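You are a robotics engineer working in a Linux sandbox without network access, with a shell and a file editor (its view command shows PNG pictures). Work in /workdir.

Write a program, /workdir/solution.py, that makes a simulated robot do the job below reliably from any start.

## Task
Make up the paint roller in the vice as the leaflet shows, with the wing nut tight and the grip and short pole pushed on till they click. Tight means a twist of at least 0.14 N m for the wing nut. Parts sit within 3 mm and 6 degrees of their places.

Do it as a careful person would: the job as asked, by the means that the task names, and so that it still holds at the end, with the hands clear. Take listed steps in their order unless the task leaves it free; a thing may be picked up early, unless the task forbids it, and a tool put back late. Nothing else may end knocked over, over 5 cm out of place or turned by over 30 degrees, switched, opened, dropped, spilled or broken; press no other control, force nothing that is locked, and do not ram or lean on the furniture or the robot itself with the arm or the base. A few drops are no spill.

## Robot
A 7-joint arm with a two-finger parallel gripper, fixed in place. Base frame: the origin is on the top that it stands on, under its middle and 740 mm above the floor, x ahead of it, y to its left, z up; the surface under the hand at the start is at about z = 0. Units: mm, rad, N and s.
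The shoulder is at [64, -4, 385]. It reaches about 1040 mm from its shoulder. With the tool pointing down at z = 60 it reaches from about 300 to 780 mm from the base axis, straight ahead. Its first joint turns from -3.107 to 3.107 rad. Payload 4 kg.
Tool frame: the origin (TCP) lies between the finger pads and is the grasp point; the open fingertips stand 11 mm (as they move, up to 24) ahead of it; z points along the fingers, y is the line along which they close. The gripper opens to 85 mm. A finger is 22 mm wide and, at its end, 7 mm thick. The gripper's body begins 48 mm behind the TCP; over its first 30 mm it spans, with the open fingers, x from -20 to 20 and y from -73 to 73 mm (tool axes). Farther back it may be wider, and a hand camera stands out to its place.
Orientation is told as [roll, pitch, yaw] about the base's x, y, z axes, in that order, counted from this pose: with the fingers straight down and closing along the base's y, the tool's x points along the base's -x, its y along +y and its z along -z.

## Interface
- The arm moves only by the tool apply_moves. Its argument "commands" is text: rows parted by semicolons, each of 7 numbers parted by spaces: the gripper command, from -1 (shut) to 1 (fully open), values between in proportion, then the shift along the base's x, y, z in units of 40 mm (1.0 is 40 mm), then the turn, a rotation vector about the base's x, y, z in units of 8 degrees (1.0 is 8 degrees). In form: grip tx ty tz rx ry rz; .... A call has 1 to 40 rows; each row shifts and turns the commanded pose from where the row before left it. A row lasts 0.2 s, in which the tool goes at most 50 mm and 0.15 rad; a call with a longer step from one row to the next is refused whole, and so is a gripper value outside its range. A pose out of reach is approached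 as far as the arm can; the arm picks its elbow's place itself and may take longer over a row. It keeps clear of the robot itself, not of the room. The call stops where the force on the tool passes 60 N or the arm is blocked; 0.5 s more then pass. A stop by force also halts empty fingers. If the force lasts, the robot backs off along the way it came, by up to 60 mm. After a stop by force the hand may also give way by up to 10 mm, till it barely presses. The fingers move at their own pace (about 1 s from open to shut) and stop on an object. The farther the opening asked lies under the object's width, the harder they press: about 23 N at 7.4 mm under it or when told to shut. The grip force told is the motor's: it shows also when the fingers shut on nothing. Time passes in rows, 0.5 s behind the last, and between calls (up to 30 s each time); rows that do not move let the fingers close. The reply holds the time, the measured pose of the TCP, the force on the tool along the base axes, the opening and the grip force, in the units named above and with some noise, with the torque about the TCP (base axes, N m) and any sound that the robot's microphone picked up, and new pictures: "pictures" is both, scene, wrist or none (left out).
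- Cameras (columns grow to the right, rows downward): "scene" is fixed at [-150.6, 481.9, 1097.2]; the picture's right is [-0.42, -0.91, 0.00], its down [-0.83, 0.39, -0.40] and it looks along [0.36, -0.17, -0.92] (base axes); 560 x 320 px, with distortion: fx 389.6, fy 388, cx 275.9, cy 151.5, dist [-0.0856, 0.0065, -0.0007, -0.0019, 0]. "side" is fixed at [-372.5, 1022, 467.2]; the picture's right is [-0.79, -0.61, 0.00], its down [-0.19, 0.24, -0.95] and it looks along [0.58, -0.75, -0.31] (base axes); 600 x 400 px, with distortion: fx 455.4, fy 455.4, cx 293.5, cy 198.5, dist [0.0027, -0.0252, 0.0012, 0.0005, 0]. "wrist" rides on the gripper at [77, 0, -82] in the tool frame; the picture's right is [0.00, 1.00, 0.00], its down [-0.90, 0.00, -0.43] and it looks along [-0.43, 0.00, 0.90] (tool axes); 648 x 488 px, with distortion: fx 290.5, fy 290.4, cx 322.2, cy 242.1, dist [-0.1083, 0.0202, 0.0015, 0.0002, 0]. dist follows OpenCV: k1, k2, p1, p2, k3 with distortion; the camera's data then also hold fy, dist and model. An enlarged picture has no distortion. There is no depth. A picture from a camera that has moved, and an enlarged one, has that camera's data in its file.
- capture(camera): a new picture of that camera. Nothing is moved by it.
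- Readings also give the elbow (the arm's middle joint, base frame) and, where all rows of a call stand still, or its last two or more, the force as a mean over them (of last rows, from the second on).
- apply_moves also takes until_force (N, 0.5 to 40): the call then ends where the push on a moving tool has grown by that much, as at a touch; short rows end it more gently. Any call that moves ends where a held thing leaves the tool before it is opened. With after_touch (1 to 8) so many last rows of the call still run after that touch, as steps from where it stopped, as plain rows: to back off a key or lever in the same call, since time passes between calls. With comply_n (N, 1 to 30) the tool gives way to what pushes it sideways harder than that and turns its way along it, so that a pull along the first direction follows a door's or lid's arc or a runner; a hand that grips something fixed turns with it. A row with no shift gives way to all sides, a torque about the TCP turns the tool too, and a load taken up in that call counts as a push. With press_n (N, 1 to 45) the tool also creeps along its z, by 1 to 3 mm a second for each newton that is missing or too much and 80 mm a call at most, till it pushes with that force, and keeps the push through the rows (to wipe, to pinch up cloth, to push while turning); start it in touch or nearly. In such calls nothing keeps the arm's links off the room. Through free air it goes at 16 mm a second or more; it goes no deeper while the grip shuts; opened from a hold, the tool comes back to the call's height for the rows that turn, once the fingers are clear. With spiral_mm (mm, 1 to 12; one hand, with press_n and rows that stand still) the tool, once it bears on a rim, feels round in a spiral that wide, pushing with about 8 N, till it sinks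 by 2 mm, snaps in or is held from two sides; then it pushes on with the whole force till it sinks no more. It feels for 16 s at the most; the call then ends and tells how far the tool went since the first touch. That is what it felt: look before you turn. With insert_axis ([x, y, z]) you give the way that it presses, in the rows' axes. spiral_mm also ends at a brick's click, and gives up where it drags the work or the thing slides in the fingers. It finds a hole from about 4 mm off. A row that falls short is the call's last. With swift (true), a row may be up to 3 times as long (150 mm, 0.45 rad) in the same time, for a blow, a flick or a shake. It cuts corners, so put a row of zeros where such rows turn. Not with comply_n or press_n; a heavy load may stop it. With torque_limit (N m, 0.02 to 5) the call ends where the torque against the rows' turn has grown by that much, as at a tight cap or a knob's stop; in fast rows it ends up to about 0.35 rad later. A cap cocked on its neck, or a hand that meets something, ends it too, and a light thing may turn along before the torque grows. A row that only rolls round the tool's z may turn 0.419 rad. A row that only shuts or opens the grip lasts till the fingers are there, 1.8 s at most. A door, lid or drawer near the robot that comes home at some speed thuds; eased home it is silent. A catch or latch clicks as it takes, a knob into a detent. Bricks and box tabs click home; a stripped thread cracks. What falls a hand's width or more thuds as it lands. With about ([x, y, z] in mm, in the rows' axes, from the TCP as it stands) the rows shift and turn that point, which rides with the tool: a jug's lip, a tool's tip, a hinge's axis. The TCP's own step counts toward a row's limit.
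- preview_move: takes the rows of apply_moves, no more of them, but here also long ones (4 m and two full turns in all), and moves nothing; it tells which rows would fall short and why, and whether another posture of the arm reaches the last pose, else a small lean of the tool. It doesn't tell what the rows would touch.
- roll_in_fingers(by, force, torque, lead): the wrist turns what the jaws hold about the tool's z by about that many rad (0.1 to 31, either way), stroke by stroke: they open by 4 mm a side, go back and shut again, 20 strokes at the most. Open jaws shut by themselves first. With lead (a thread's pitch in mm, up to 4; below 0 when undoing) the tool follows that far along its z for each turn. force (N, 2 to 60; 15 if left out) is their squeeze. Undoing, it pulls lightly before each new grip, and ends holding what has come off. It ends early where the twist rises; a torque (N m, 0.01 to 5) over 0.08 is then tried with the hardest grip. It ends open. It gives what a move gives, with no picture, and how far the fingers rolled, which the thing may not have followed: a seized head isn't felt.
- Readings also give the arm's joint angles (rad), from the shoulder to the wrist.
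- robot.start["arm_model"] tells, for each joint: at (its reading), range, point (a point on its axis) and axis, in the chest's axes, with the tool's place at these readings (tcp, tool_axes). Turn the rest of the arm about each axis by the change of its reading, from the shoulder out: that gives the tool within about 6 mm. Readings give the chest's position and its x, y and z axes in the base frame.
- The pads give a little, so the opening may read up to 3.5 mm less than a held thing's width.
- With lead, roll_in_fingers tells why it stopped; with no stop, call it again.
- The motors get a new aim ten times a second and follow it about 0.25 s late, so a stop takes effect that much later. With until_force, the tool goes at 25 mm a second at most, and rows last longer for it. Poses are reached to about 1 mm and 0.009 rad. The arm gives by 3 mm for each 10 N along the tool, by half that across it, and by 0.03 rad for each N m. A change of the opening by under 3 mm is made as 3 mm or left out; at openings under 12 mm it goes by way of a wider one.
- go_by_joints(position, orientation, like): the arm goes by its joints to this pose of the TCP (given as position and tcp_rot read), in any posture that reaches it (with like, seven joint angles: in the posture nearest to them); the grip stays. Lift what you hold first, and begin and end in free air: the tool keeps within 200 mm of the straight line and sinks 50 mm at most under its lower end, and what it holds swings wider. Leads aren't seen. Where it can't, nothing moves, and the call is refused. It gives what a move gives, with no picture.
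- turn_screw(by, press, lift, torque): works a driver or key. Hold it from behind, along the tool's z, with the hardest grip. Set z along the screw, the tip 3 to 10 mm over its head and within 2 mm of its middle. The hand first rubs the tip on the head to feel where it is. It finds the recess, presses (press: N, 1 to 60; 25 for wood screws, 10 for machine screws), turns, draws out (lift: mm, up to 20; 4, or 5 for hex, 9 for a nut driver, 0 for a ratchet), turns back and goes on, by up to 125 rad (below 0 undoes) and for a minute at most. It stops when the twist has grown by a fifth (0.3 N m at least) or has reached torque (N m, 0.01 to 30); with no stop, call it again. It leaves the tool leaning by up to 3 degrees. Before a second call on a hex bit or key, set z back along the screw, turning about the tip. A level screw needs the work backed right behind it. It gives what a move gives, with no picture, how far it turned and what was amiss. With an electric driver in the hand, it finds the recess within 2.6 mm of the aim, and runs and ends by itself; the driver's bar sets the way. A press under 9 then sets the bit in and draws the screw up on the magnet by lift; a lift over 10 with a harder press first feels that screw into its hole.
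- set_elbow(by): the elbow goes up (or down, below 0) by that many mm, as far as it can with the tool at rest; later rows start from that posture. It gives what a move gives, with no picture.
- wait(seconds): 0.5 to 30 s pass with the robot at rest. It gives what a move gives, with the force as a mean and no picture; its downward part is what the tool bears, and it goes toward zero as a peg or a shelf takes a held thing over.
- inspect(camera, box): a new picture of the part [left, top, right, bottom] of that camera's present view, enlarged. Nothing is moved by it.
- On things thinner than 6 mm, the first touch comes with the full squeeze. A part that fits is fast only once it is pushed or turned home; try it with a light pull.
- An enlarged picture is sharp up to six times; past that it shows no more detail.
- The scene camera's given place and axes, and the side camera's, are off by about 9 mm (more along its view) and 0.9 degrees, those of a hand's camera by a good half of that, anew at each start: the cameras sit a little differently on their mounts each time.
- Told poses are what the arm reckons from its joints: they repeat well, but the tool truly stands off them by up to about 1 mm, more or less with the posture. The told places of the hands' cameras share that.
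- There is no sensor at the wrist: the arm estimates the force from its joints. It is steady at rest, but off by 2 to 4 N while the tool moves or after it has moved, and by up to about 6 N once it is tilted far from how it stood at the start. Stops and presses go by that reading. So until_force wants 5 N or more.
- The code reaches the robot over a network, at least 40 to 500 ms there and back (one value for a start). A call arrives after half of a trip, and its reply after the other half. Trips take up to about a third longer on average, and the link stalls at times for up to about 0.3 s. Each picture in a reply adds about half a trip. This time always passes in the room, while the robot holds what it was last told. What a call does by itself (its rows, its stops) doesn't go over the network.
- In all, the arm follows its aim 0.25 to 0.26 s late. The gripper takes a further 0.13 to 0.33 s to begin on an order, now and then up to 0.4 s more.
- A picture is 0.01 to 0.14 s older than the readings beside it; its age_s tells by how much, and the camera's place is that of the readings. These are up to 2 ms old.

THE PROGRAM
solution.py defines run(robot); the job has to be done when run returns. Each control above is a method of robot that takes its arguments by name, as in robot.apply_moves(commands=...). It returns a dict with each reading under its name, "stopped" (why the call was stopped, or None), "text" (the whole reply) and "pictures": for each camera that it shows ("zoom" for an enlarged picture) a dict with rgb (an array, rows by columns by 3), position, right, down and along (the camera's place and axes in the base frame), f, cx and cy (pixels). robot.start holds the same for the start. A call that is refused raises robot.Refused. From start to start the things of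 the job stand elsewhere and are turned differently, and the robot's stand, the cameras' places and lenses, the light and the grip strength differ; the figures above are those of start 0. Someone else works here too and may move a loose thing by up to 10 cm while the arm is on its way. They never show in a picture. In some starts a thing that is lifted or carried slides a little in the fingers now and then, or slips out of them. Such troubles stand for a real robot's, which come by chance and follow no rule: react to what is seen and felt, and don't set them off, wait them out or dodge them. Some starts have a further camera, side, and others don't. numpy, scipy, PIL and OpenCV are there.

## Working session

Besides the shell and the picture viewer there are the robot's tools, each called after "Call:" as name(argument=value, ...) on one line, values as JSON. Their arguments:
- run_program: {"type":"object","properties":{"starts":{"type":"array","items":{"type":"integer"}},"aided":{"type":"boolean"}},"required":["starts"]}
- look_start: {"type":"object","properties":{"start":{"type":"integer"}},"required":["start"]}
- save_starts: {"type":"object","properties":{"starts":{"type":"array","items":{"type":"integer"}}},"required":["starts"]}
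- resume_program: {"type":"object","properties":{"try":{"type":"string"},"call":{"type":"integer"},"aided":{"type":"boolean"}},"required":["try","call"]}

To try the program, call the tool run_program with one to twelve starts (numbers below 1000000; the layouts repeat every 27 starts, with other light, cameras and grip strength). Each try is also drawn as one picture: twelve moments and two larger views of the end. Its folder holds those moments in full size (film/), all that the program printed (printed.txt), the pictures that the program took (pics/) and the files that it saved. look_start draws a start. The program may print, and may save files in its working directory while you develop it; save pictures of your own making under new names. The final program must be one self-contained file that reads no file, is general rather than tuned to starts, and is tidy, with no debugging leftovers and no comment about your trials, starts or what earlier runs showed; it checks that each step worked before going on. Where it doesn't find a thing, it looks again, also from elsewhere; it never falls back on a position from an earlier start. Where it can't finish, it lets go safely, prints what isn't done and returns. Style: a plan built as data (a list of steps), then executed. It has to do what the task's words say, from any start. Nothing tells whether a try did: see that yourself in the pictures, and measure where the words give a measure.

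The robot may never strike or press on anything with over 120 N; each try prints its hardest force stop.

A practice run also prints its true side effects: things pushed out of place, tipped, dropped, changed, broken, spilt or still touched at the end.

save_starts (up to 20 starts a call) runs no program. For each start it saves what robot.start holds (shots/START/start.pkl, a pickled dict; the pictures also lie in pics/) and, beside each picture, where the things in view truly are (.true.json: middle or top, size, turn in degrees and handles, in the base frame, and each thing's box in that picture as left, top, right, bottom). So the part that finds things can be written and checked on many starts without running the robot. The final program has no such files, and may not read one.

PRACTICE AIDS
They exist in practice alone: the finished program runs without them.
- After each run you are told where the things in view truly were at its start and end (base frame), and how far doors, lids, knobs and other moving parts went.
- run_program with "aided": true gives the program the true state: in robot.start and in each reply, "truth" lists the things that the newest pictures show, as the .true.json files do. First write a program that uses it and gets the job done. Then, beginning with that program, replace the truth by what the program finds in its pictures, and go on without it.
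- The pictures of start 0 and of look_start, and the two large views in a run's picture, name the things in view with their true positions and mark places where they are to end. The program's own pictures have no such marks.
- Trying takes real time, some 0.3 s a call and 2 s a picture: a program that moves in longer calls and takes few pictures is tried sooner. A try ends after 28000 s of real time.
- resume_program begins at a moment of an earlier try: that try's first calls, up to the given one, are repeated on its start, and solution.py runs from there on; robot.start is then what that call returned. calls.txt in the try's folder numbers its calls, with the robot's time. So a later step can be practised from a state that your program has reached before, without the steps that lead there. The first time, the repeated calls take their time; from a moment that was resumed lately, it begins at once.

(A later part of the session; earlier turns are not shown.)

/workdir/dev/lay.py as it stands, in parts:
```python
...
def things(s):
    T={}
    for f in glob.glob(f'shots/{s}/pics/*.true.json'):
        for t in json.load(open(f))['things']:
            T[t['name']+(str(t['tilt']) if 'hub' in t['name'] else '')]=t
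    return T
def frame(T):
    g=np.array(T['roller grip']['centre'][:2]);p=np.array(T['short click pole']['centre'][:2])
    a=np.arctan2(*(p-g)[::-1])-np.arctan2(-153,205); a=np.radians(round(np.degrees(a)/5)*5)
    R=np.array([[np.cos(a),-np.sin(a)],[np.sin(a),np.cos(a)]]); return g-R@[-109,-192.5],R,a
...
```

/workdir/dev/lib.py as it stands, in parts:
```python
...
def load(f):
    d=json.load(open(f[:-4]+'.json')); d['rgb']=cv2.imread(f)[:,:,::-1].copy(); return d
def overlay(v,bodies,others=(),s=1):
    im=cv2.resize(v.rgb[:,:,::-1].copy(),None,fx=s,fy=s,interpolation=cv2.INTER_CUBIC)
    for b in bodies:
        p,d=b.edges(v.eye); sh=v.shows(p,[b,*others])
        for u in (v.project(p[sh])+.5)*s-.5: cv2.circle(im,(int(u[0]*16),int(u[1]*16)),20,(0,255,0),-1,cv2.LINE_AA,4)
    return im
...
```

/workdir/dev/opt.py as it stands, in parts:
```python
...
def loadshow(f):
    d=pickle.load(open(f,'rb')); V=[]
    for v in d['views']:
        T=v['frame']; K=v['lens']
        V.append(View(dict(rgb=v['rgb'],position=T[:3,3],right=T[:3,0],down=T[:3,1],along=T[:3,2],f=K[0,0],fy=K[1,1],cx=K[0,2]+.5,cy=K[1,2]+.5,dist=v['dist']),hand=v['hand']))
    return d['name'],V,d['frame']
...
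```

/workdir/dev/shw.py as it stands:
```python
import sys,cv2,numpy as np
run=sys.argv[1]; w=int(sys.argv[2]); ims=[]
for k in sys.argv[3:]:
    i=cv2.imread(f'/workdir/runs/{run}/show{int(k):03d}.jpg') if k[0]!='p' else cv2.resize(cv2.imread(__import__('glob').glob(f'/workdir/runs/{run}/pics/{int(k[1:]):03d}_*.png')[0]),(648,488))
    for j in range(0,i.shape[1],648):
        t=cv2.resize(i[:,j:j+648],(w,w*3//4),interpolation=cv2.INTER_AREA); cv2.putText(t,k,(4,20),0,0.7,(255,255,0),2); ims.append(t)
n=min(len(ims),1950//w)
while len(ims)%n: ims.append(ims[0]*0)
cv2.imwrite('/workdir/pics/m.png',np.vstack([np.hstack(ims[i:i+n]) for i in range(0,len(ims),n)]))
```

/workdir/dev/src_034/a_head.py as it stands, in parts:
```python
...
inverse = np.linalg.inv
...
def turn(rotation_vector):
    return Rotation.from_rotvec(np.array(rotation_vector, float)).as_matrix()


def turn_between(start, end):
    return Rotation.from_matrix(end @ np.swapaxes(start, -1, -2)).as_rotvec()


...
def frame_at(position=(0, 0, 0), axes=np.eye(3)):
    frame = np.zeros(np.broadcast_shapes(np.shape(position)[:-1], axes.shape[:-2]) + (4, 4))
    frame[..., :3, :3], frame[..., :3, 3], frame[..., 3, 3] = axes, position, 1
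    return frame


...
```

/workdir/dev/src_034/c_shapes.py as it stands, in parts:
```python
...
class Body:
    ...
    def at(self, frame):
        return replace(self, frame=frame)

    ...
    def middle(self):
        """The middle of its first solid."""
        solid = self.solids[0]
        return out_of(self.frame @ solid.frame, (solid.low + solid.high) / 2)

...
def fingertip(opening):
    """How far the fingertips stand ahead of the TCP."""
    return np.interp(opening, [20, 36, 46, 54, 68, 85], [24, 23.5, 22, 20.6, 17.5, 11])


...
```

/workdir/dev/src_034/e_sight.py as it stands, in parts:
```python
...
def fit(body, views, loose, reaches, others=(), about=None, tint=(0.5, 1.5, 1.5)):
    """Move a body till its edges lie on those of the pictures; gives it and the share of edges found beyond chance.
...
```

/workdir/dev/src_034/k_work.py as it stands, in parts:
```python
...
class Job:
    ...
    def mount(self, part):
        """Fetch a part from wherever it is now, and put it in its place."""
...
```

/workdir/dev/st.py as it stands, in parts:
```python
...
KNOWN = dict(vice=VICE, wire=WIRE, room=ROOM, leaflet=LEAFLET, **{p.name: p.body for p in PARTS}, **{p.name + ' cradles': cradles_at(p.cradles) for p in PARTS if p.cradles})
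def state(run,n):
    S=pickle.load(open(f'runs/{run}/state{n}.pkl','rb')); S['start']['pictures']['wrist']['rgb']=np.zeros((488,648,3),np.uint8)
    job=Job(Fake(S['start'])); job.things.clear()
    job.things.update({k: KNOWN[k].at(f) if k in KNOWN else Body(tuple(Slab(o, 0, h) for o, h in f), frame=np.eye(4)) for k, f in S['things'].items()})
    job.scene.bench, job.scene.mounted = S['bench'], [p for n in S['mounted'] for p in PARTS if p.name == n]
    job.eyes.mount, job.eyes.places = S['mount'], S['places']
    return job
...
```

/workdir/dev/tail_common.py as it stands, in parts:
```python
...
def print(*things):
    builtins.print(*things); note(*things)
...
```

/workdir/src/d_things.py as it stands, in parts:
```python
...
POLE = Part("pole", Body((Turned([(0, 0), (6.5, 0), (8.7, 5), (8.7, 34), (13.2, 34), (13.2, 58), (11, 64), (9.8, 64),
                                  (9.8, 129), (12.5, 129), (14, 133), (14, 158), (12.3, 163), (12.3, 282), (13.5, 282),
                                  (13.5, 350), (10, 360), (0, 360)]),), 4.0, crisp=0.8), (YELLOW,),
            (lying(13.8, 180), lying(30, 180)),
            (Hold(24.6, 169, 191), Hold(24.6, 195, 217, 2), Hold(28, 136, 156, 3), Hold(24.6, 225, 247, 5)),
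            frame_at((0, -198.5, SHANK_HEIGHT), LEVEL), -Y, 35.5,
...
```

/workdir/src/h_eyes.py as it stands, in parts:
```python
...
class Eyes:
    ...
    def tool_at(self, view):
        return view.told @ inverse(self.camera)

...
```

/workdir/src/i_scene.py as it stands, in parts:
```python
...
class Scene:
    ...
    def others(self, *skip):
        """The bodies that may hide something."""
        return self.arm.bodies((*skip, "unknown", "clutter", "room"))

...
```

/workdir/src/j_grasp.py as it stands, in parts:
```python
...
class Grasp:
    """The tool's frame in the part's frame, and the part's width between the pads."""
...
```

```bash
cd /workdir; python3 dev/shw.py 035_start118 648 73 74 75; grep -h -A1 "in hand pole" runs/035_*/log.txt runs/034_*/log.txt | grep -v "^--" | paste - - | cut -c1-240 | awk 'NR<8 || NR>128' | head -60;  awk '/==== step 10/{f=1} f' runs/035_start118/log.txt | grep -A1 "take\|shut\|Trouble\|seat\|push " | cut -c1-200
```

```text
[1921s c681] in hand pole [ 0.   -0.17  0.26] [-0.02 -0.08  0.11] [0. 0. 0.] 0.0 0.67	          show 42 [311.98  67.12 146.54] [([312.0, 68.0, 146.0], 180.0, 90)]
[2394s c1066] in hand pole [ 1.05 -0.14  0.34] [-0.02  0.14  0.02] [0. 0. 0.] 0.0 0.85	          show 71 [ 667.4  -229.33  146.61] [([668.0, -230.0, 148.0], -135.0, 90)]
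[1782s c676] in hand pole [-0.16 -0.15 -0.29] [-0.    0.1   0.04] [0. 0. 0.] 0.0 0.79	          show 41 [209.97  66.52 147.72] [([210.0, 67.0, 147.0], -180.0, 90)]
[1805s c676] in hand pole [-0.53  0.12  1.19] [ 0.02 -0.89  0.05] [0. 0. 0.] 0.0 0.71	          show 41 [311.19 -33.6  146.17] [([311.0, -34.0, 147.0], 179.0, 90)]
[2277s c869] in hand pole [-0.16 -0.1   0.51] [-0.01  0.04  0.31] [0. 0. 0.] 0.0 0.77	          show 53 [311.44  66.43 146.58] [([311.0, 65.0, 148.0], 179.0, 90)]
[2907s c1182] in hand pole [-0.18 -0.72 -4.19] [-0.24 -4.64  1.14] [0. 0. 0.] 0.0 0.69	          show 73 [ 265.68 -169.91  151.48] [([267.0, -169.0, 147.0], 131.0, 90)]
[2911s c1185] in hand pole [-0.15 -0.06  0.09] [-0.02 -0.21  0.11] [0. 0. 0.] 0.0 0.69	          show 74 [ 265.9  -171.05  147.02] [([267.0, -170.0, 143.0], 91.0, 95)]
[3851s c2411] in hand pole [ 0.14  0.12 -0.01] [ 0.02  0.73 -0.22] [0. 0. 0.] 0.0 0.61	          show 202 [ 273.66 -161.4   148.35] [([275.0, -160.0, 146.0], 118.0, 95)]
[3858s c2420] in hand pole [-0.02 -0.    0.05] [-0.    0.12  0.02] [0. 0. 0.] 0.0 0.62	          show 203 [ 275.3  -162.93  143.9 ] [([277.0, -162.0, 142.0], 118.0, 95)]
[3863s c2429] in hand pole [ 0.01 -0.03  0.03] [-0.   -0.07  0.01] [0. 0. 0.] 0.0 0.61	          show 204 [ 274.07 -162.38  150.2 ] [([275.0, -161.0, 148.0], 120.0, 94)]
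[3871s c2438] in hand pole [-0.07 -0.01 -0.25] [-0.   -0.45  0.08] [0. 0. 0.] 0.0 0.59	          show 205 [ 272.4  -160.38  147.05] [([274.0, -159.0, 145.0], 120.0, 94)]
[3879s c2447] in hand pole [ 0.07 -0.04  0.02] [-0.    0.14  0.02] [0. 0. 0.] 0.0 0.57	          show 206 [ 276.75 -164.46  147.13] [([278.0, -163.0, 145.0], 117.0, 95)]
[3885s c2456] in hand pole [-0.1   0.03 -0.02] [ 0.01  0.3  -0.11] [0. 0. 0.] 0.0 0.65	          show 207 [ 272.78 -160.73  145.24] [([274.0, -160.0, 143.0], 118.0, 95)]
[3892s c2465] in hand pole [-0.08 -0.02 -0.03] [-0.01 -0.38  0.12] [0. 0. 0.] 0.0 0.64	          show 208 [ 275.39 -163.5   149.32] [([277.0, -162.0, 147.0], 118.0, 95)]
[3898s c2474] in hand pole [0.2  0.02 0.05] [ 0.01  0.61 -0.12] [0. 0. 0.] 0.0 0.6	          show 209 [ 276.26 -165.02  144.96] [([278.0, -164.0, 143.0], 117.0, 95)]
[3904s c2483] in hand pole [-0.03  0.02  0.04] [-0.   -0.28  0.07] [0. 0. 0.] 0.0 0.61	          show 210 [ 272.9  -160.88  148.75] [([274.0, -160.0, 146.0], 121.0, 94)]
[3933s c2520] in hand pole [-1.95 -0.58  0.26] [-0.13 -3.94  1.12] [0. 0. 0.] 0.0 0.61	          show 212 [ 264.3  -170.95  147.38] [([265.0, -170.0, 143.0], 128.0, 92)]
[3937s c2523] in hand pole [-0.15  0.    0.23] [-0.01 -0.36  0.08] [0. 0. 0.] 0.0 0.56	          show 213 [ 266.06 -171.04  147.08] [([267.0, -170.0, 144.0], 116.0, 95)]
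[3942s c2532] in hand pole [ 0.09 -0.02  0.13] [-0.    0.4  -0.05] [0. 0. 0.] 0.0 0.61	          show 214 [ 275.14 -162.7   146.71] [([277.0, -161.0, 143.0], 115.0, 96)]
[3949s c2541] in hand pole [-0.1   0.01  0.12] [-0.   -0.25  0.06] [0. 0. 0.] 0.0 0.59	          show 215 [ 274.97 -162.63  146.05] [([276.0, -162.0, 143.0], 115.0, 96)]
[3957s c2550] in hand pole [-0.1   0.12  0.93] [ 0.01  0.45 -0.04] [0. 0. 0.] 0.0 0.62	          show 216 [ 274.75 -162.77  147.27] [([276.0, -161.0, 145.0], 114.0, 96)]
[3963s c2559] in hand pole [ 0.15 -0.02  0.01] [ 0.    0.4  -0.06] [0. 0. 0.] 0.0 0.6	          show 217 [ 272.86 -161.46  146.86] [([274.0, -160.0, 145.0], 116.0, 95)]
[3969s c2568] in hand pole [-0.19 -0.04 -0.17] [-0.   -0.15 -0.01] [0. 0. 0.] 0.0 0.62	          show 218 [ 275.43 -163.24  146.86] [([277.0, -162.0, 144.0], 117.0, 95)]
[3976s c2577] in hand pole [ 0.06  0.08 -0.03] [ 0.   -0.31  0.05] [0. 0. 0.] 0.0 0.56	          show 219 [ 273.59 -161.34  146.02] [([275.0, -160.0, 144.0], 117.0, 95)]
[3984s c2586] in hand pole [0.03 0.04 0.02] [ 0.01  0.03 -0.06] [0. 0. 0.] 0.0 0.57	          show 220 [ 275.17 -163.64  148.  ] [([277.0, -162.0, 146.0], 114.0, 96)]
[3992s c2595] in hand pole [ 0.07 -0.03  0.29] [ 0.    0.69 -0.02] [0. 0. 0.] 0.0 0.64	          show 221 [ 275.35 -163.23  145.44] [([277.0, -162.0, 143.0], 116.0, 95)]
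[3999s c2604] in hand pole [-0.12 -0.04 -0.09] [-0.01 -0.59  0.11] [0. 0. 0.] 0.0 0.59	          show 222 [ 273.86 -162.33  148.42] [([275.0, -161.0, 146.0], 118.0, 95)]
[4007s c2613] in hand pole [0.36 0.24 1.34] [ 0.04  2.68 -0.39] [0. 0. 0.] 0.0 0.6	          show 223 [ 274.86 -162.34  142.32] [([276.0, -161.0, 142.0], 116.0, 95)]
[4015s c2622] in hand pole [-0.23 -0.22 -1.42] [-0.03 -1.83  0.21] [0. 0. 0.] 0.0 0.65	          show 224 [ 273.71 -162.47  150.77] [([275.0, -161.0, 149.0], 124.0, 93)]
[4022s c2631] in hand pole [0.02 0.01 0.06] [ 0.    0.12 -0.03] [0. 0. 0.] 0.0 0.59	          show 225 [ 271.99 -160.38  146.64] [([273.0, -159.0, 144.0], 120.0, 94)]
[4029s c2640] in hand pole [-0.1  -0.03  0.05] [-0.01 -0.79  0.15] [0. 0. 0.] 0.0 0.58	          show 226 [ 276.35 -164.47  147.31] [([278.0, -163.0, 145.0], 118.0, 95)]
[4037s c2649] in hand pole [0.15 0.09 0.01] [ 0.01  1.16 -0.17] [0. 0. 0.] 0.0 0.63	          show 227 [ 272.57 -161.53  145.02] [([274.0, -160.0, 143.0], 116.0, 95)]
[4044s c2658] in hand pole [0.37 0.26 1.96] [ 0.01  2.35 -0.33] [0. 0. 0.] 0.0 0.69	          show 228 [ 276.05 -163.66  147.16] [([277.0, -163.0, 147.0], 120.0, 94)]
[1914s c687] in hand pole [-0.21 -0.17  0.22] [0.   0.1  0.06] [0. 0. 0.] 0.0 0.88	          show 42 [260.84 -34.44 147.25] [([260.0, -34.0, 147.0], 180.0, 90)]
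[1961s c691] in hand pole [-0.27  0.1   1.42] [ 0.01 -0.61  0.01] [0. 0. 0.] 0.0 0.68	          show 44 [309.7  -34.06 144.61] [([310.0, -34.0, 146.0], 180.0, 90)]
[1707s c642] in hand pole [0.44 0.08 0.1 ] [-0.15  6.26 -0.19] [0. 0. 0.] 0.0 0.81	          show 39 [260.09  16.19 146.72] [([260.0, 18.0, 147.0], 178.0, 96)]
[2054s c812] in hand pole [-0.04  0.08  0.7 ] [ 0.01 -0.79 -0.04] [0. 0. 0.] 0.0 0.74	          show 48 [ 737.33 -300.75  146.93] [([738.0, -301.0, 147.0], 47.0, 90)]
[1873s c672] in hand pole [-0.01 -0.54 -0.03] [-0.   -0.03  0.36] [0. 0. 0.] 0.0 0.71	          show 43 [309.3   66.53 147.58] [([311.0, 67.0, 147.0], 180.0, 90)]
[2933s c1321] in hand pole [0.62 0.07 1.51] [ 0.01 -0.27  0.12] [0. 0. 0.] 0.0 0.72	          show 99 [ 668.7  -228.01  145.04] [([668.0, -230.0, 147.0], -136.0, 90)]
[1994s c687] in hand pole [0.82 0.14 1.57] [ 0.02 -0.5  -0.17] [0. 0. 0.] 0.0 0.65	          show 43 [309.93 -34.12 145.68] [([310.0, -35.0, 147.0], -180.0, 90)]
[2282s c874] in hand pole [-0.52  0.08  3.23] [-0.03  0.97 -0.1 ] [0. 0. 0.] 0.0 0.64	          show 61 [207.29  65.32 144.86] [([208.0, 66.0, 147.0], -179.0, 90)]
[1927s c737] in hand pole [0.85 0.37 0.25] [ 0.04 -0.29 -0.19] [0. 0. 0.] 0.0 0.82	          show 46 [310.28 -34.19 147.34] [([310.0, -35.0, 148.0], -180.0, 90)]
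[1597s c643] in hand pole [-0.53 -0.33  0.22] [ 0.   -0.18  0.34] [0. 0. 0.] 0.0 0.66	          show 38 [310.04  66.05 147.  ] [([311.0, 68.0, 147.0], 179.0, 91)]
[1837s c680] in hand pole [0.01 0.07 0.69] [ 0.01 -0.66  0.  ] [0. 0. 0.] 0.0 0.8	          show 40 [ 310.07 -233.76  147.08] [([311.0, -234.0, 148.0], 179.0, 90)]
[2208s c815] in hand pole [0.18 0.07 0.57] [ 0.01  0.8  -0.05] [0. 0. 0.] 0.0 0.74	          show 53 [309.69  17.14 146.56] [([310.0, 16.0, 147.0], -179.0, 90)]
[2888s c1162] ==== step 10 push the pole in till it clicks t 3109.4
[2890s c1162] take pole [[ -1.    -0.     0.  ] [180.    -0.    10.86]] [ 0.    0.   65.51] 0.69
[2893s c1167] confirm pole [ 396.56 -178.39   29.6 ] [-0.84 -0.46 -0.4 ] 0.0 0.67
--
[2899s c1176] shut 24.1 [-0.41 -0.53 -0.24] [-2.01 -0.62  1.64]
[2902s c1178] bring 0.89 [433.17  -5.48 147.04]
--
[3018s c1338] Trouble, trying to push the pole in till it clicks: the pole does not go onto its rod.
[3026s c1349]     apply_moves stopped in row 20: the force on the tool changed by as much as was ask None [395.9, -178.0, 45.4] [-1.5, 1.7, 3.5]
--
[3034s c1355] take pole [[ -1.    -0.     0.  ] [180.    -0.    10.86]] [ 0.    0.   65.51] 0.48
[3037s c1360] confirm pole [ 397.11 -177.61   29.69] [0.54 0.78 0.09] 0.0 0.69
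--
[3042s c1369] shut 24.1 [ 0.15 -0.29 -0.65] [1.37 0.29 1.24]
[3045s c1371] bring 0.88 [433.17  -5.48 147.04]
--
[3161s c1526] Trouble, trying to push the pole in till it clicks: the pole does not go onto its rod.
[3172s c1537]     apply_moves stopped in row 14: the force on the tool changed by as much as was ask None [397.2, -178.0, 56.2] [-2.1, -1.1, -0.1]
--
[3179s c1543] take pole [[ -1.    -0.     0.  ] [180.    -0.    10.86]] [ 0.    0.   65.51] 0.49
[3182s c1548] confirm pole [ 399.24 -176.51   29.37] [ 2.14  1.1  -0.32] 0.0 0.7
--
[3187s c1557] shut 23.1 [ 0.55 -1.02  0.42] [-2.85 -0.61  1.24]
[3189s c1559] bring 0.89 [433.17  -5.48 147.04]
--
[3316s c1718] Trouble, trying to push the pole in till it clicks: the pole does not go onto its rod.
[3328s c1729]     apply_moves stopped in row 21: the force on the tool changed by as much as was ask None [400.0, -174.7, 45.0] [-3.6, 2.6, 1.7]
--
[3334s c1735] take pole [[ -1.    -0.     0.  ] [180.    -0.    10.86]] [ 0.    0.   65.51] 0.47
[3337s c1740] confirm pole [ 400.47 -175.77   29.36] [ 1.23  0.74 -0.  ] 0.0 0.75
--
[3342s c1749] shut 23.1 [ 0.21 -1.01 -0.18] [-3.37  1.41  1.31]
[3345s c1751] bring 0.89 [433.17  -5.48 147.04]
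--
[3470s c1910] Trouble, trying to push the pole in till it clicks: the pole does not go onto its rod.
[3479s c1921]     apply_moves stopped in row 11: the force on the tool changed by as much as was ask None [401.4, -176.6, 60.2] [-1.7, -0.7, -0.4]
--
[3485s c1927] take pole [[ -1.    -0.     0.  ] [180.    -0.    10.86]] [ 0.    0.   65.51] 0.47
[3488s c1932] confirm pole [ 401.03 -173.6    29.22] [ 0.56  2.17 -0.14] 0.0 0.67
--
[3493s c1941] shut 23.1 [-0.38 -0.38 -0.12] [-0.92 -0.8   1.85]
[3496s c1943] bring 0.89 [433.17  -5.48 147.04]
--
[3610s c2101] Trouble, trying to push the pole in till it clicks: the pole does not go onto its rod.
[3620s c2112]     apply_moves stopped in row 20: the force on the tool changed by as much as was ask None [400.5, -172.8, 45.1] [-1.4, 0.3, -0.4]
--
[3625s c2118] take pole [[ -1.    -0.     0.  ] [180.    -0.    10.86]] [ 0.    0.   65.51] 0.47
[3628s c2123] confirm pole [ 402.08 -173.39   29.23] [1.04 0.21 0.01] 0.0 0.7
--
[3633s c2132] shut 23.1 [-0.06 -0.47 -0.52] [-2.62 -0.04  2.96]
[3636s c2134] bring 0.89 [433.17  -5.48 147.04]
--
[3754s c2293] Trouble, trying to push the pole in till it clicks: the pole does not go onto its rod.
[3767s c2304]     apply_moves stopped in row 24: the force on the tool changed by as much as was ask None [401.9, -172.9, 40.6] [-1.8, 0.9, 4.6]
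--
[3773s c2310] take pole [[ -1.    -0.     0.  ] [180.    -0.    10.86]] [ 0.    0.   65.51] 0.48
[3776s c2315] confirm pole [ 403.   -172.91   29.07] [ 0.92  0.47 -0.16] 0.0 0.71
--
[3781s c2324] shut 23.1 [ 0.08 -0.79 -0.17] [-3.57  1.6   3.47]
[3784s c2326] bring 0.89 [433.17  -5.48 147.04]
--
[3904s c2483] Trouble, trying to push the pole in till it clicks: the pole does not go onto its rod.
[3915s c2494]     apply_moves stopped in row 22: the force on the tool changed by as much as was ask None [402.6, -171.8, 44.0] [-3.1, 2.3, 1.8]
--
[3921s c2500] take pole [[ -1.    -0.     0.  ] [180.    -0.    10.86]] [ 0.    0.   65.51] 0.46
[3923s c2505] confirm pole [ 403.95 -172.25   29.07] [ 0.95  0.67 -0.  ] 0.0 0.69
--
[3927s c2514] shut 23.1 [ 0.85 -1.34 -0.77] [-2.06 -0.06  2.37]
[3928s c2516] bring 0.89 [433.17  -5.48 147.04]
--
[4058s c2672] seat pole [-1.19 -2.26  0.68] [-0.7  -0.71 -0.01] 0.62
          show 229 [ 305.61 -133.42  143.36] [([306.0, -133.0, 145.0], 132.0, 91)]
[4058s c2672] ==== step 11 let go and take the hand clear t 5325.2
[4062s c2678] The roller is made up.
```

View /workdir/pics/m.png

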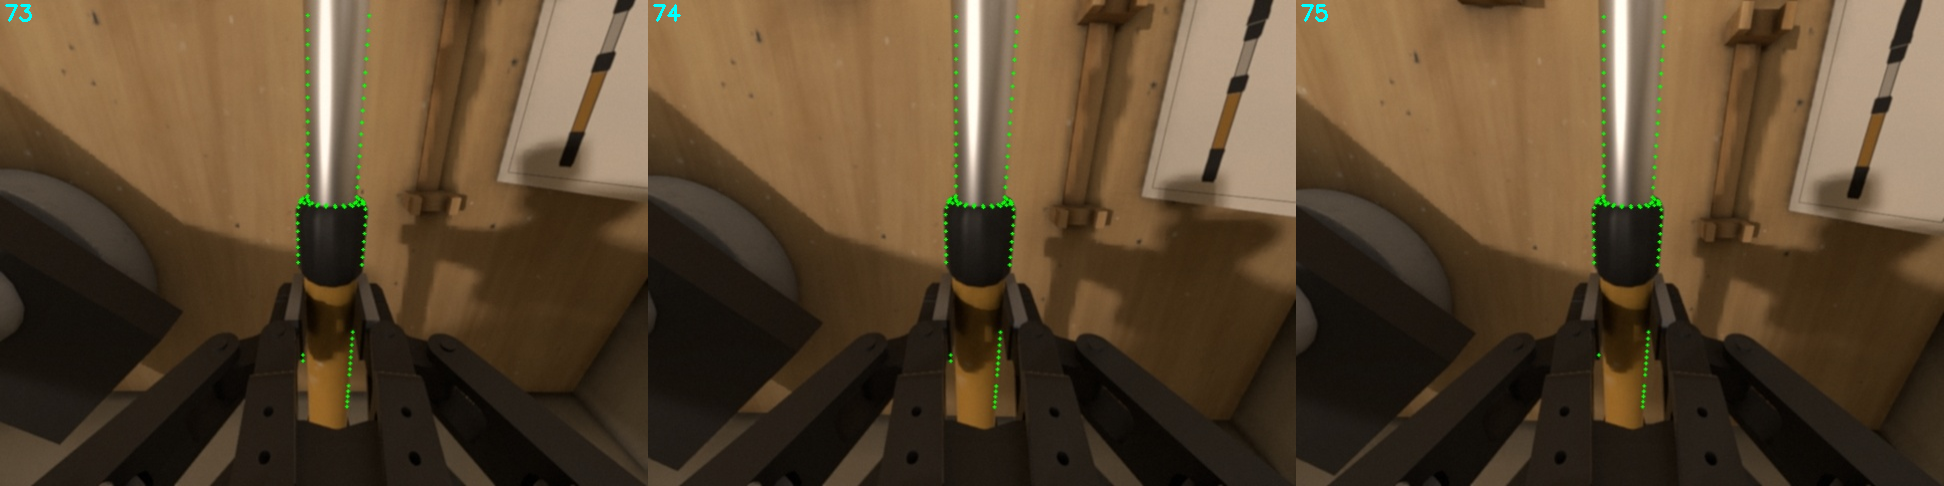

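```bash
cd /workdir; cat > dev/t68.py <<'E'
exec(open('dev/st.py').read())
for run in sorted(glob.glob(sys.argv[1])):
    D=[(f,pickle.load(open(f,'rb'))) for f in sorted(glob.glob(run+'/show*.pkl'))[-8:]]
    out=run[5:]
    for f,d in D:
        if d['name'][:2] in (['in hand',sys.argv[2]],['seat',sys.argv[2]]):
            b=KNOWN[sys.argv[2]].at(d['frame']); t=[t for t in d['truth'] if sys.argv[2] in t['name']]
            if t: out+=f" | {d['name'][0]} z {b.middle[2]:.1f} pitch {np.degrees(d['frame'][2,2]):.1f} true {t[0]['centre'][2]} {t[0]['tilt']} {t[0]['yaw']}"
    print(out)
print(t)
E
python3 dev/t68.py 'runs/03[045]_*' pole; tail -32 runs/035_start118/log.txt | cut -c1-170
```

```text
030_start54 | in hand z 147.2 pitch 0.0 true 148.0 90 -180.0 | seat z 147.0 pitch -0.4 true 148.0 90 180.0
030_start55 | in hand z 147.7 pitch -0.6 true 148.0 90 45.0 | seat z 146.3 pitch 0.5 true 148.0 90 46.0
030_start56 | in hand z 147.3 pitch -0.1 true 149.0 90 179.0 | seat z 146.0 pitch 0.0 true 148.0 90 179.0
030_start57
030_start58 | in hand z 146.8 pitch -1.1 true 147.0 91 -141.0 | seat z 145.4 pitch -0.1 true 148.0 90 -136.0
030_start59
030_start60 | in hand z 147.4 pitch -0.2 true 147.0 90 179.0 | seat z 145.1 pitch 0.1 true 148.0 90 180.0
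030_start61 | in hand z 146.3 pitch -0.9 true 147.0 90 180.0 | seat z 144.8 pitch -0.8 true 148.0 90 180.0
030_start62 | in hand z 146.8 pitch -0.1 true 148.0 90 -179.0 | seat z 145.9 pitch -0.1 true 148.0 90 179.0
030_start63
030_start64 | in hand z 147.9 pitch 1.7 true 148.0 90 132.0 | in hand z 147.8 pitch -1.3 true 147.0 93 111.0 | seat z 146.0 pitch -0.4 true 147.0 90 131.0
030_start65 | in hand z 147.1 pitch 0.5 true 148.0 90 179.0 | seat z 146.7 pitch 0.0 true 148.0 90 180.0
034_start81 | seat z 147.4 pitch -0.0 true 15.0 90 163.0 | in hand z 146.7 pitch -6.0 true 147.0 96 178.0 | seat z 146.2 pitch 0.1 true 148.0 90 180.0
034_start82 | in hand z 146.9 pitch -0.9 true 147.0 90 47.0 | seat z 147.0 pitch -0.0 true 148.0 90 46.0
034_start83 | seat z 147.2 pitch 0.1 true 15.0 90 180.0 | in hand z 147.6 pitch 0.4 true 147.0 90 180.0 | seat z 146.0 pitch 0.2 true 148.0 90 180.0
034_start84
034_start85 | in hand z 145.0 pitch -0.4 true 147.0 90 -136.0 | seat z 146.0 pitch 0.1 true 148.0 90 -136.0
034_start86 | in hand z 145.7 pitch -0.3 true 147.0 90 -180.0 | seat z 145.2 pitch -0.4 true 148.0 90 180.0
034_start87 | in hand z 144.9 pitch -1.0 true 147.0 90 -179.0 | seat z 145.1 pitch 0.3 true 148.0 90 180.0
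034_start88 | in hand z 147.3 pitch -0.3 true 148.0 90 -180.0 | seat z 145.3 pitch -0.5 true 148.0 90 180.0
034_start89 | seat z 147.1 pitch -0.2 true 15.0 90 -180.0 | in hand z 147.0 pitch -0.1 true 147.0 91 179.0 | seat z 145.2 pitch 0.0 true 148.0 90 180.0
034_start90 | in hand z 147.1 pitch -0.7 true 148.0 90 179.0 | seat z 145.9 pitch -0.0 true 148.0 90 179.0
034_start91
034_start92 | in hand z 146.6 pitch 0.8 true 147.0 90 -179.0 | seat z 145.9 pitch -0.2 true 148.0 90 180.0
035_start108
035_start109
035_start110 | in hand z 146.5 pitch 0.1 true 146.0 90 180.0 | seat z 146.3 pitch -0.0 true 147.0 90 177.0
035_start111
035_start112 | in hand z 146.6 pitch -0.2 true 148.0 90 -135.0 | seat z 146.2 pitch 0.2 true 148.0 90 -136.0
035_start113
035_start114 | in hand z 147.7 pitch -0.1 true 147.0 90 -180.0 | seat z 147.0 pitch -0.1 true 148.0 90 180.0
035_start115 | in hand z 146.2 pitch -0.7 true 147.0 90 179.0 | seat z 145.6 pitch 0.3 true 148.0 90 180.0
035_start116 | in hand z 146.6 pitch -0.0 true 148.0 90 179.0 | seat z 146.2 pitch 0.1 true 148.0 90 179.0
035_start118 | in hand z 148.4 pitch 0.7 true 146.0 95 118.0 | in hand z 142.3 pitch -2.5 true 142.0 95 116.0 | in hand z 150.8 pitch 1.7 true 149.0 93 124.0 | in hand z 146.6 pitch 0.2 true 144.0 94 120.0 | in hand z 147.3 pitch 0.8 true 145.0 95 118.0 | in hand z 145.0 pitch -1.2 true 143.0 95 116.0 | in hand z 147.2 pitch -2.2 true 147.0 94 120.0 | seat z 143.4 pitch -0.5 true 145.0 91 132.0
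035_start93 | in hand z 147.2 pitch -0.1 true 147.0 90 180.0 | seat z 145.8 pitch -0.3 true 148.0 90 180.0
035_start94 | in hand z 144.6 pitch -0.7 true 146.0 90 180.0 | seat z 144.7 pitch -0.7 true 148.0 90 180.0
[{'name': 'short click pole', 'centre': [310.0, 22.0, 148.0], 'size': [30.0, 30.0, 360.0], 'yaw': 180.0, 'tilt': 90, 'foot_top_z': [128.0, 167.0]}]
[4033s c2644]     apply_moves stopped in row 7: the force on the tool changed by as much as was aske None [278.3, -156.3, 157.4] [-1.7, -1.4, -0.6]
[4033s c2644]    press 37.29 [-1.7 -1.4 -0.6] [ 1.37  1.92 37.29]
[4034s c2645]     apply_moves stopped in row 3: the force on the tool changed by as much as was aske None [278.1, -156.2, 157.7] [-2.1, -0.2, -1.7]
[4034s c2645]    press 37.41 [-2.1 -0.2 -1.7] [ 1.58  2.34 37.41]
[4034s c2646]     apply_moves stopped in row 3: the force on the tool changed by as much as was aske None [278.0, -156.0, 157.2] [-1.2, -0.5, -1.3]
[4034s c2646]    press 37.32 [-1.2 -0.5 -1.3] [ 1.43  2.48 37.32]
[4034s c2646] thread [1.98 1.98 0.  ] 37.32
[4037s c2649] in hand pole [0.15 0.09 0.01] [ 0.01  1.16 -0.17] [0. 0. 0.] 0.0 0.63
          show 227 [ 272.57 -161.53  145.02] [([274.0, -160.0, 143.0], 116.0, 95)]
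[4039s c2652]    press 43.56 [-0.3 -0.7 -0.8] [-2.23 -1.77 43.56]
[4040s c2653]     apply_moves stopped in row 6: the force on the tool changed by as much as was aske None [281.1, -159.0, 161.9] [-2.8, -1.9, -1.5]
[4040s c2653]    press 37.41 [-2.8 -1.9 -1.5] [-2.48 -1.87 37.41]
[4040s c2654]     apply_moves stopped in row 3: the force on the tool changed by as much as was aske None [280.6, -158.5, 161.4] [-1.5, -1.2, -1.6]
[4040s c2654]    press 37.43 [-1.5 -1.2 -1.6] [-1.38 -1.19 37.43]
[4041s c2655]     apply_moves stopped in row 3: the force on the tool changed by as much as was aske None [280.7, -158.6, 161.4] [-1.5, -2.1, -1.8]
[4041s c2655]    press 37.4 [-1.5 -2.1 -1.8] [-1.91 -1.55 37.4 ]
[4041s c2655] thread [-1.98 -1.98  0.  ] 37.4
[4044s c2658] in hand pole [0.37 0.26 1.96] [ 0.01  2.35 -0.33] [0. 0. 0.] 0.0 0.69
          show 228 [ 276.05 -163.66  147.16] [([277.0, -163.0, 147.0], 120.0, 94)]
[4047s c2661]    press 43.33 [-0.7 -0.8 -0.2] [-0.79  1.03 43.33]
[4050s c2662]     apply_moves stopped in row 30: the force on the tool changed by as much as was ask snap [306.5, -133.7, 160.1] [1.0, 2.0, 1.1]
[4050s c2662]    press 1.84 [1.  2.  1.1] [-1.62  1.86  1.84]
[4051s c2663]     apply_moves stopped in row 4: the force on the tool changed by as much as was aske None [306.4, -133.6, 160.0] [0.1, -0.4, 1.7]
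[4051s c2663]    press 1.85 [ 0.1 -0.4  1.7] [-1.48  1.96  1.85]
[4052s c2664]     apply_moves stopped in row 4: the force on the tool changed by as much as was aske None [306.3, -133.5, 160.1] [0.0, -1.4, 1.8]
[4052s c2664]    press 1.85 [ 0.  -1.4  1.8] [-1.34  1.86  1.85]
[4052s c2664] thread [-1.98  1.98  0.  ] 1.85
[4058s c2672] seat pole [-1.19 -2.26  0.68] [-0.7  -0.71 -0.01] 0.62
          show 229 [ 305.61 -133.42  143.36] [([306.0, -133.0, 145.0], 132.0, 91)]
[4058s c2672] ==== step 11 let go and take the hand clear t 5325.2
[4062s c2678] The roller is made up.
[4062s c2678] end t 5340.0
```

```bash
cd /workdir; cat > dev/t69.py <<'E'
exec(open('dev/st.py').read())
def inhand(run,no):
    f=f'runs/{run}/show{no:03d}.pkl'; d=pickle.load(open(f,'rb')); n,V,fr=loadshow(f); job=state(run,10)
    job.things.pop('pole',None); job.part=POLE; job.arm.load=POLE.body.at(d['load']); job.grasp=Grasp(inverse(d['load']),24.6,0)
    return job,V[0],job.eyes.tool_at(V[0]) if 0 else V[0].frame@inverse(frame_at(job.eyes.mount[:3],turn(job.eyes.mount[3:])))@inverse(job.eyes.camera),d
if __name__=='__main__':
  ims=[]
  for run,no in (('035_start118',73),('034_start87',61)):
    job,v,tool,d=inhand(run,no); load=job.arm.load; pads=tool@frame_at((0,0,fingertip(24.6)-8)); thought=inverse(pads)@tool@load.frame
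    for loose in ((.5,.5,.5,.01,.07,.01),(.5,1,.5,.01,.07,.03),(.5,1,.01,.01,.001,.03),(2,1,2,.01,.07,.03)):
        b,s=fit(load.at(tool@load.frame),[v],loose,(5,3,2,1.2,.8),job.scene.others(),pads); ch=inverse(pads)@b.frame@inverse(thought)
        print(run,loose,ch[:3,3],np.degrees(turn_between(np.eye(3),ch[:3,:3])),round(s,2))
        if loose[2]!=.5: ims.append(overlay(v,[b],s=3)[0:1000,780:1240])
  cv2.imwrite('pics/m.png',np.hstack(ims))
E
python3 dev/t69.py
```

```text
035_start118 (0.5, 0.5, 0.5, 0.01, 0.07, 0.01) [-0.16 -0.23 -0.32] [-0.05 -2.12  0.81] 0.56
035_start118 (0.5, 1, 0.5, 0.01, 0.07, 0.03) [-0.19 -0.18 -0.19] [-0.01 -2.12  0.78] 0.53
035_start118 (0.5, 1, 0.01, 0.01, 0.001, 0.03) [ 0.34 -0.08 -0.  ] [-0.01  0.01  0.38] 0.62
035_start118 (2, 1, 2, 0.01, 0.07, 0.03) [-0.19 -0.33 -1.07] [-0.01 -2.68  0.89] 0.57
034_start87 (0.5, 0.5, 0.5, 0.01, 0.07, 0.01) [-0.13 -0.26  0.37] [ 0.   -0.15  0.1 ] 0.57
034_start87 (0.5, 1, 0.5, 0.01, 0.07, 0.03) [-0.17 -0.27  0.24] [-0.   -0.26  0.11] 0.59
034_start87 (0.5, 1, 0.01, 0.01, 0.001, 0.03) [ 0.12 -0.28  0.  ] [-0.01 -0.02  0.1 ] 0.58
034_start87 (2, 1, 2, 0.01, 0.07, 0.03) [-0.42 -0.27  0.65] [-0.   -0.28  0.12] 0.57
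```

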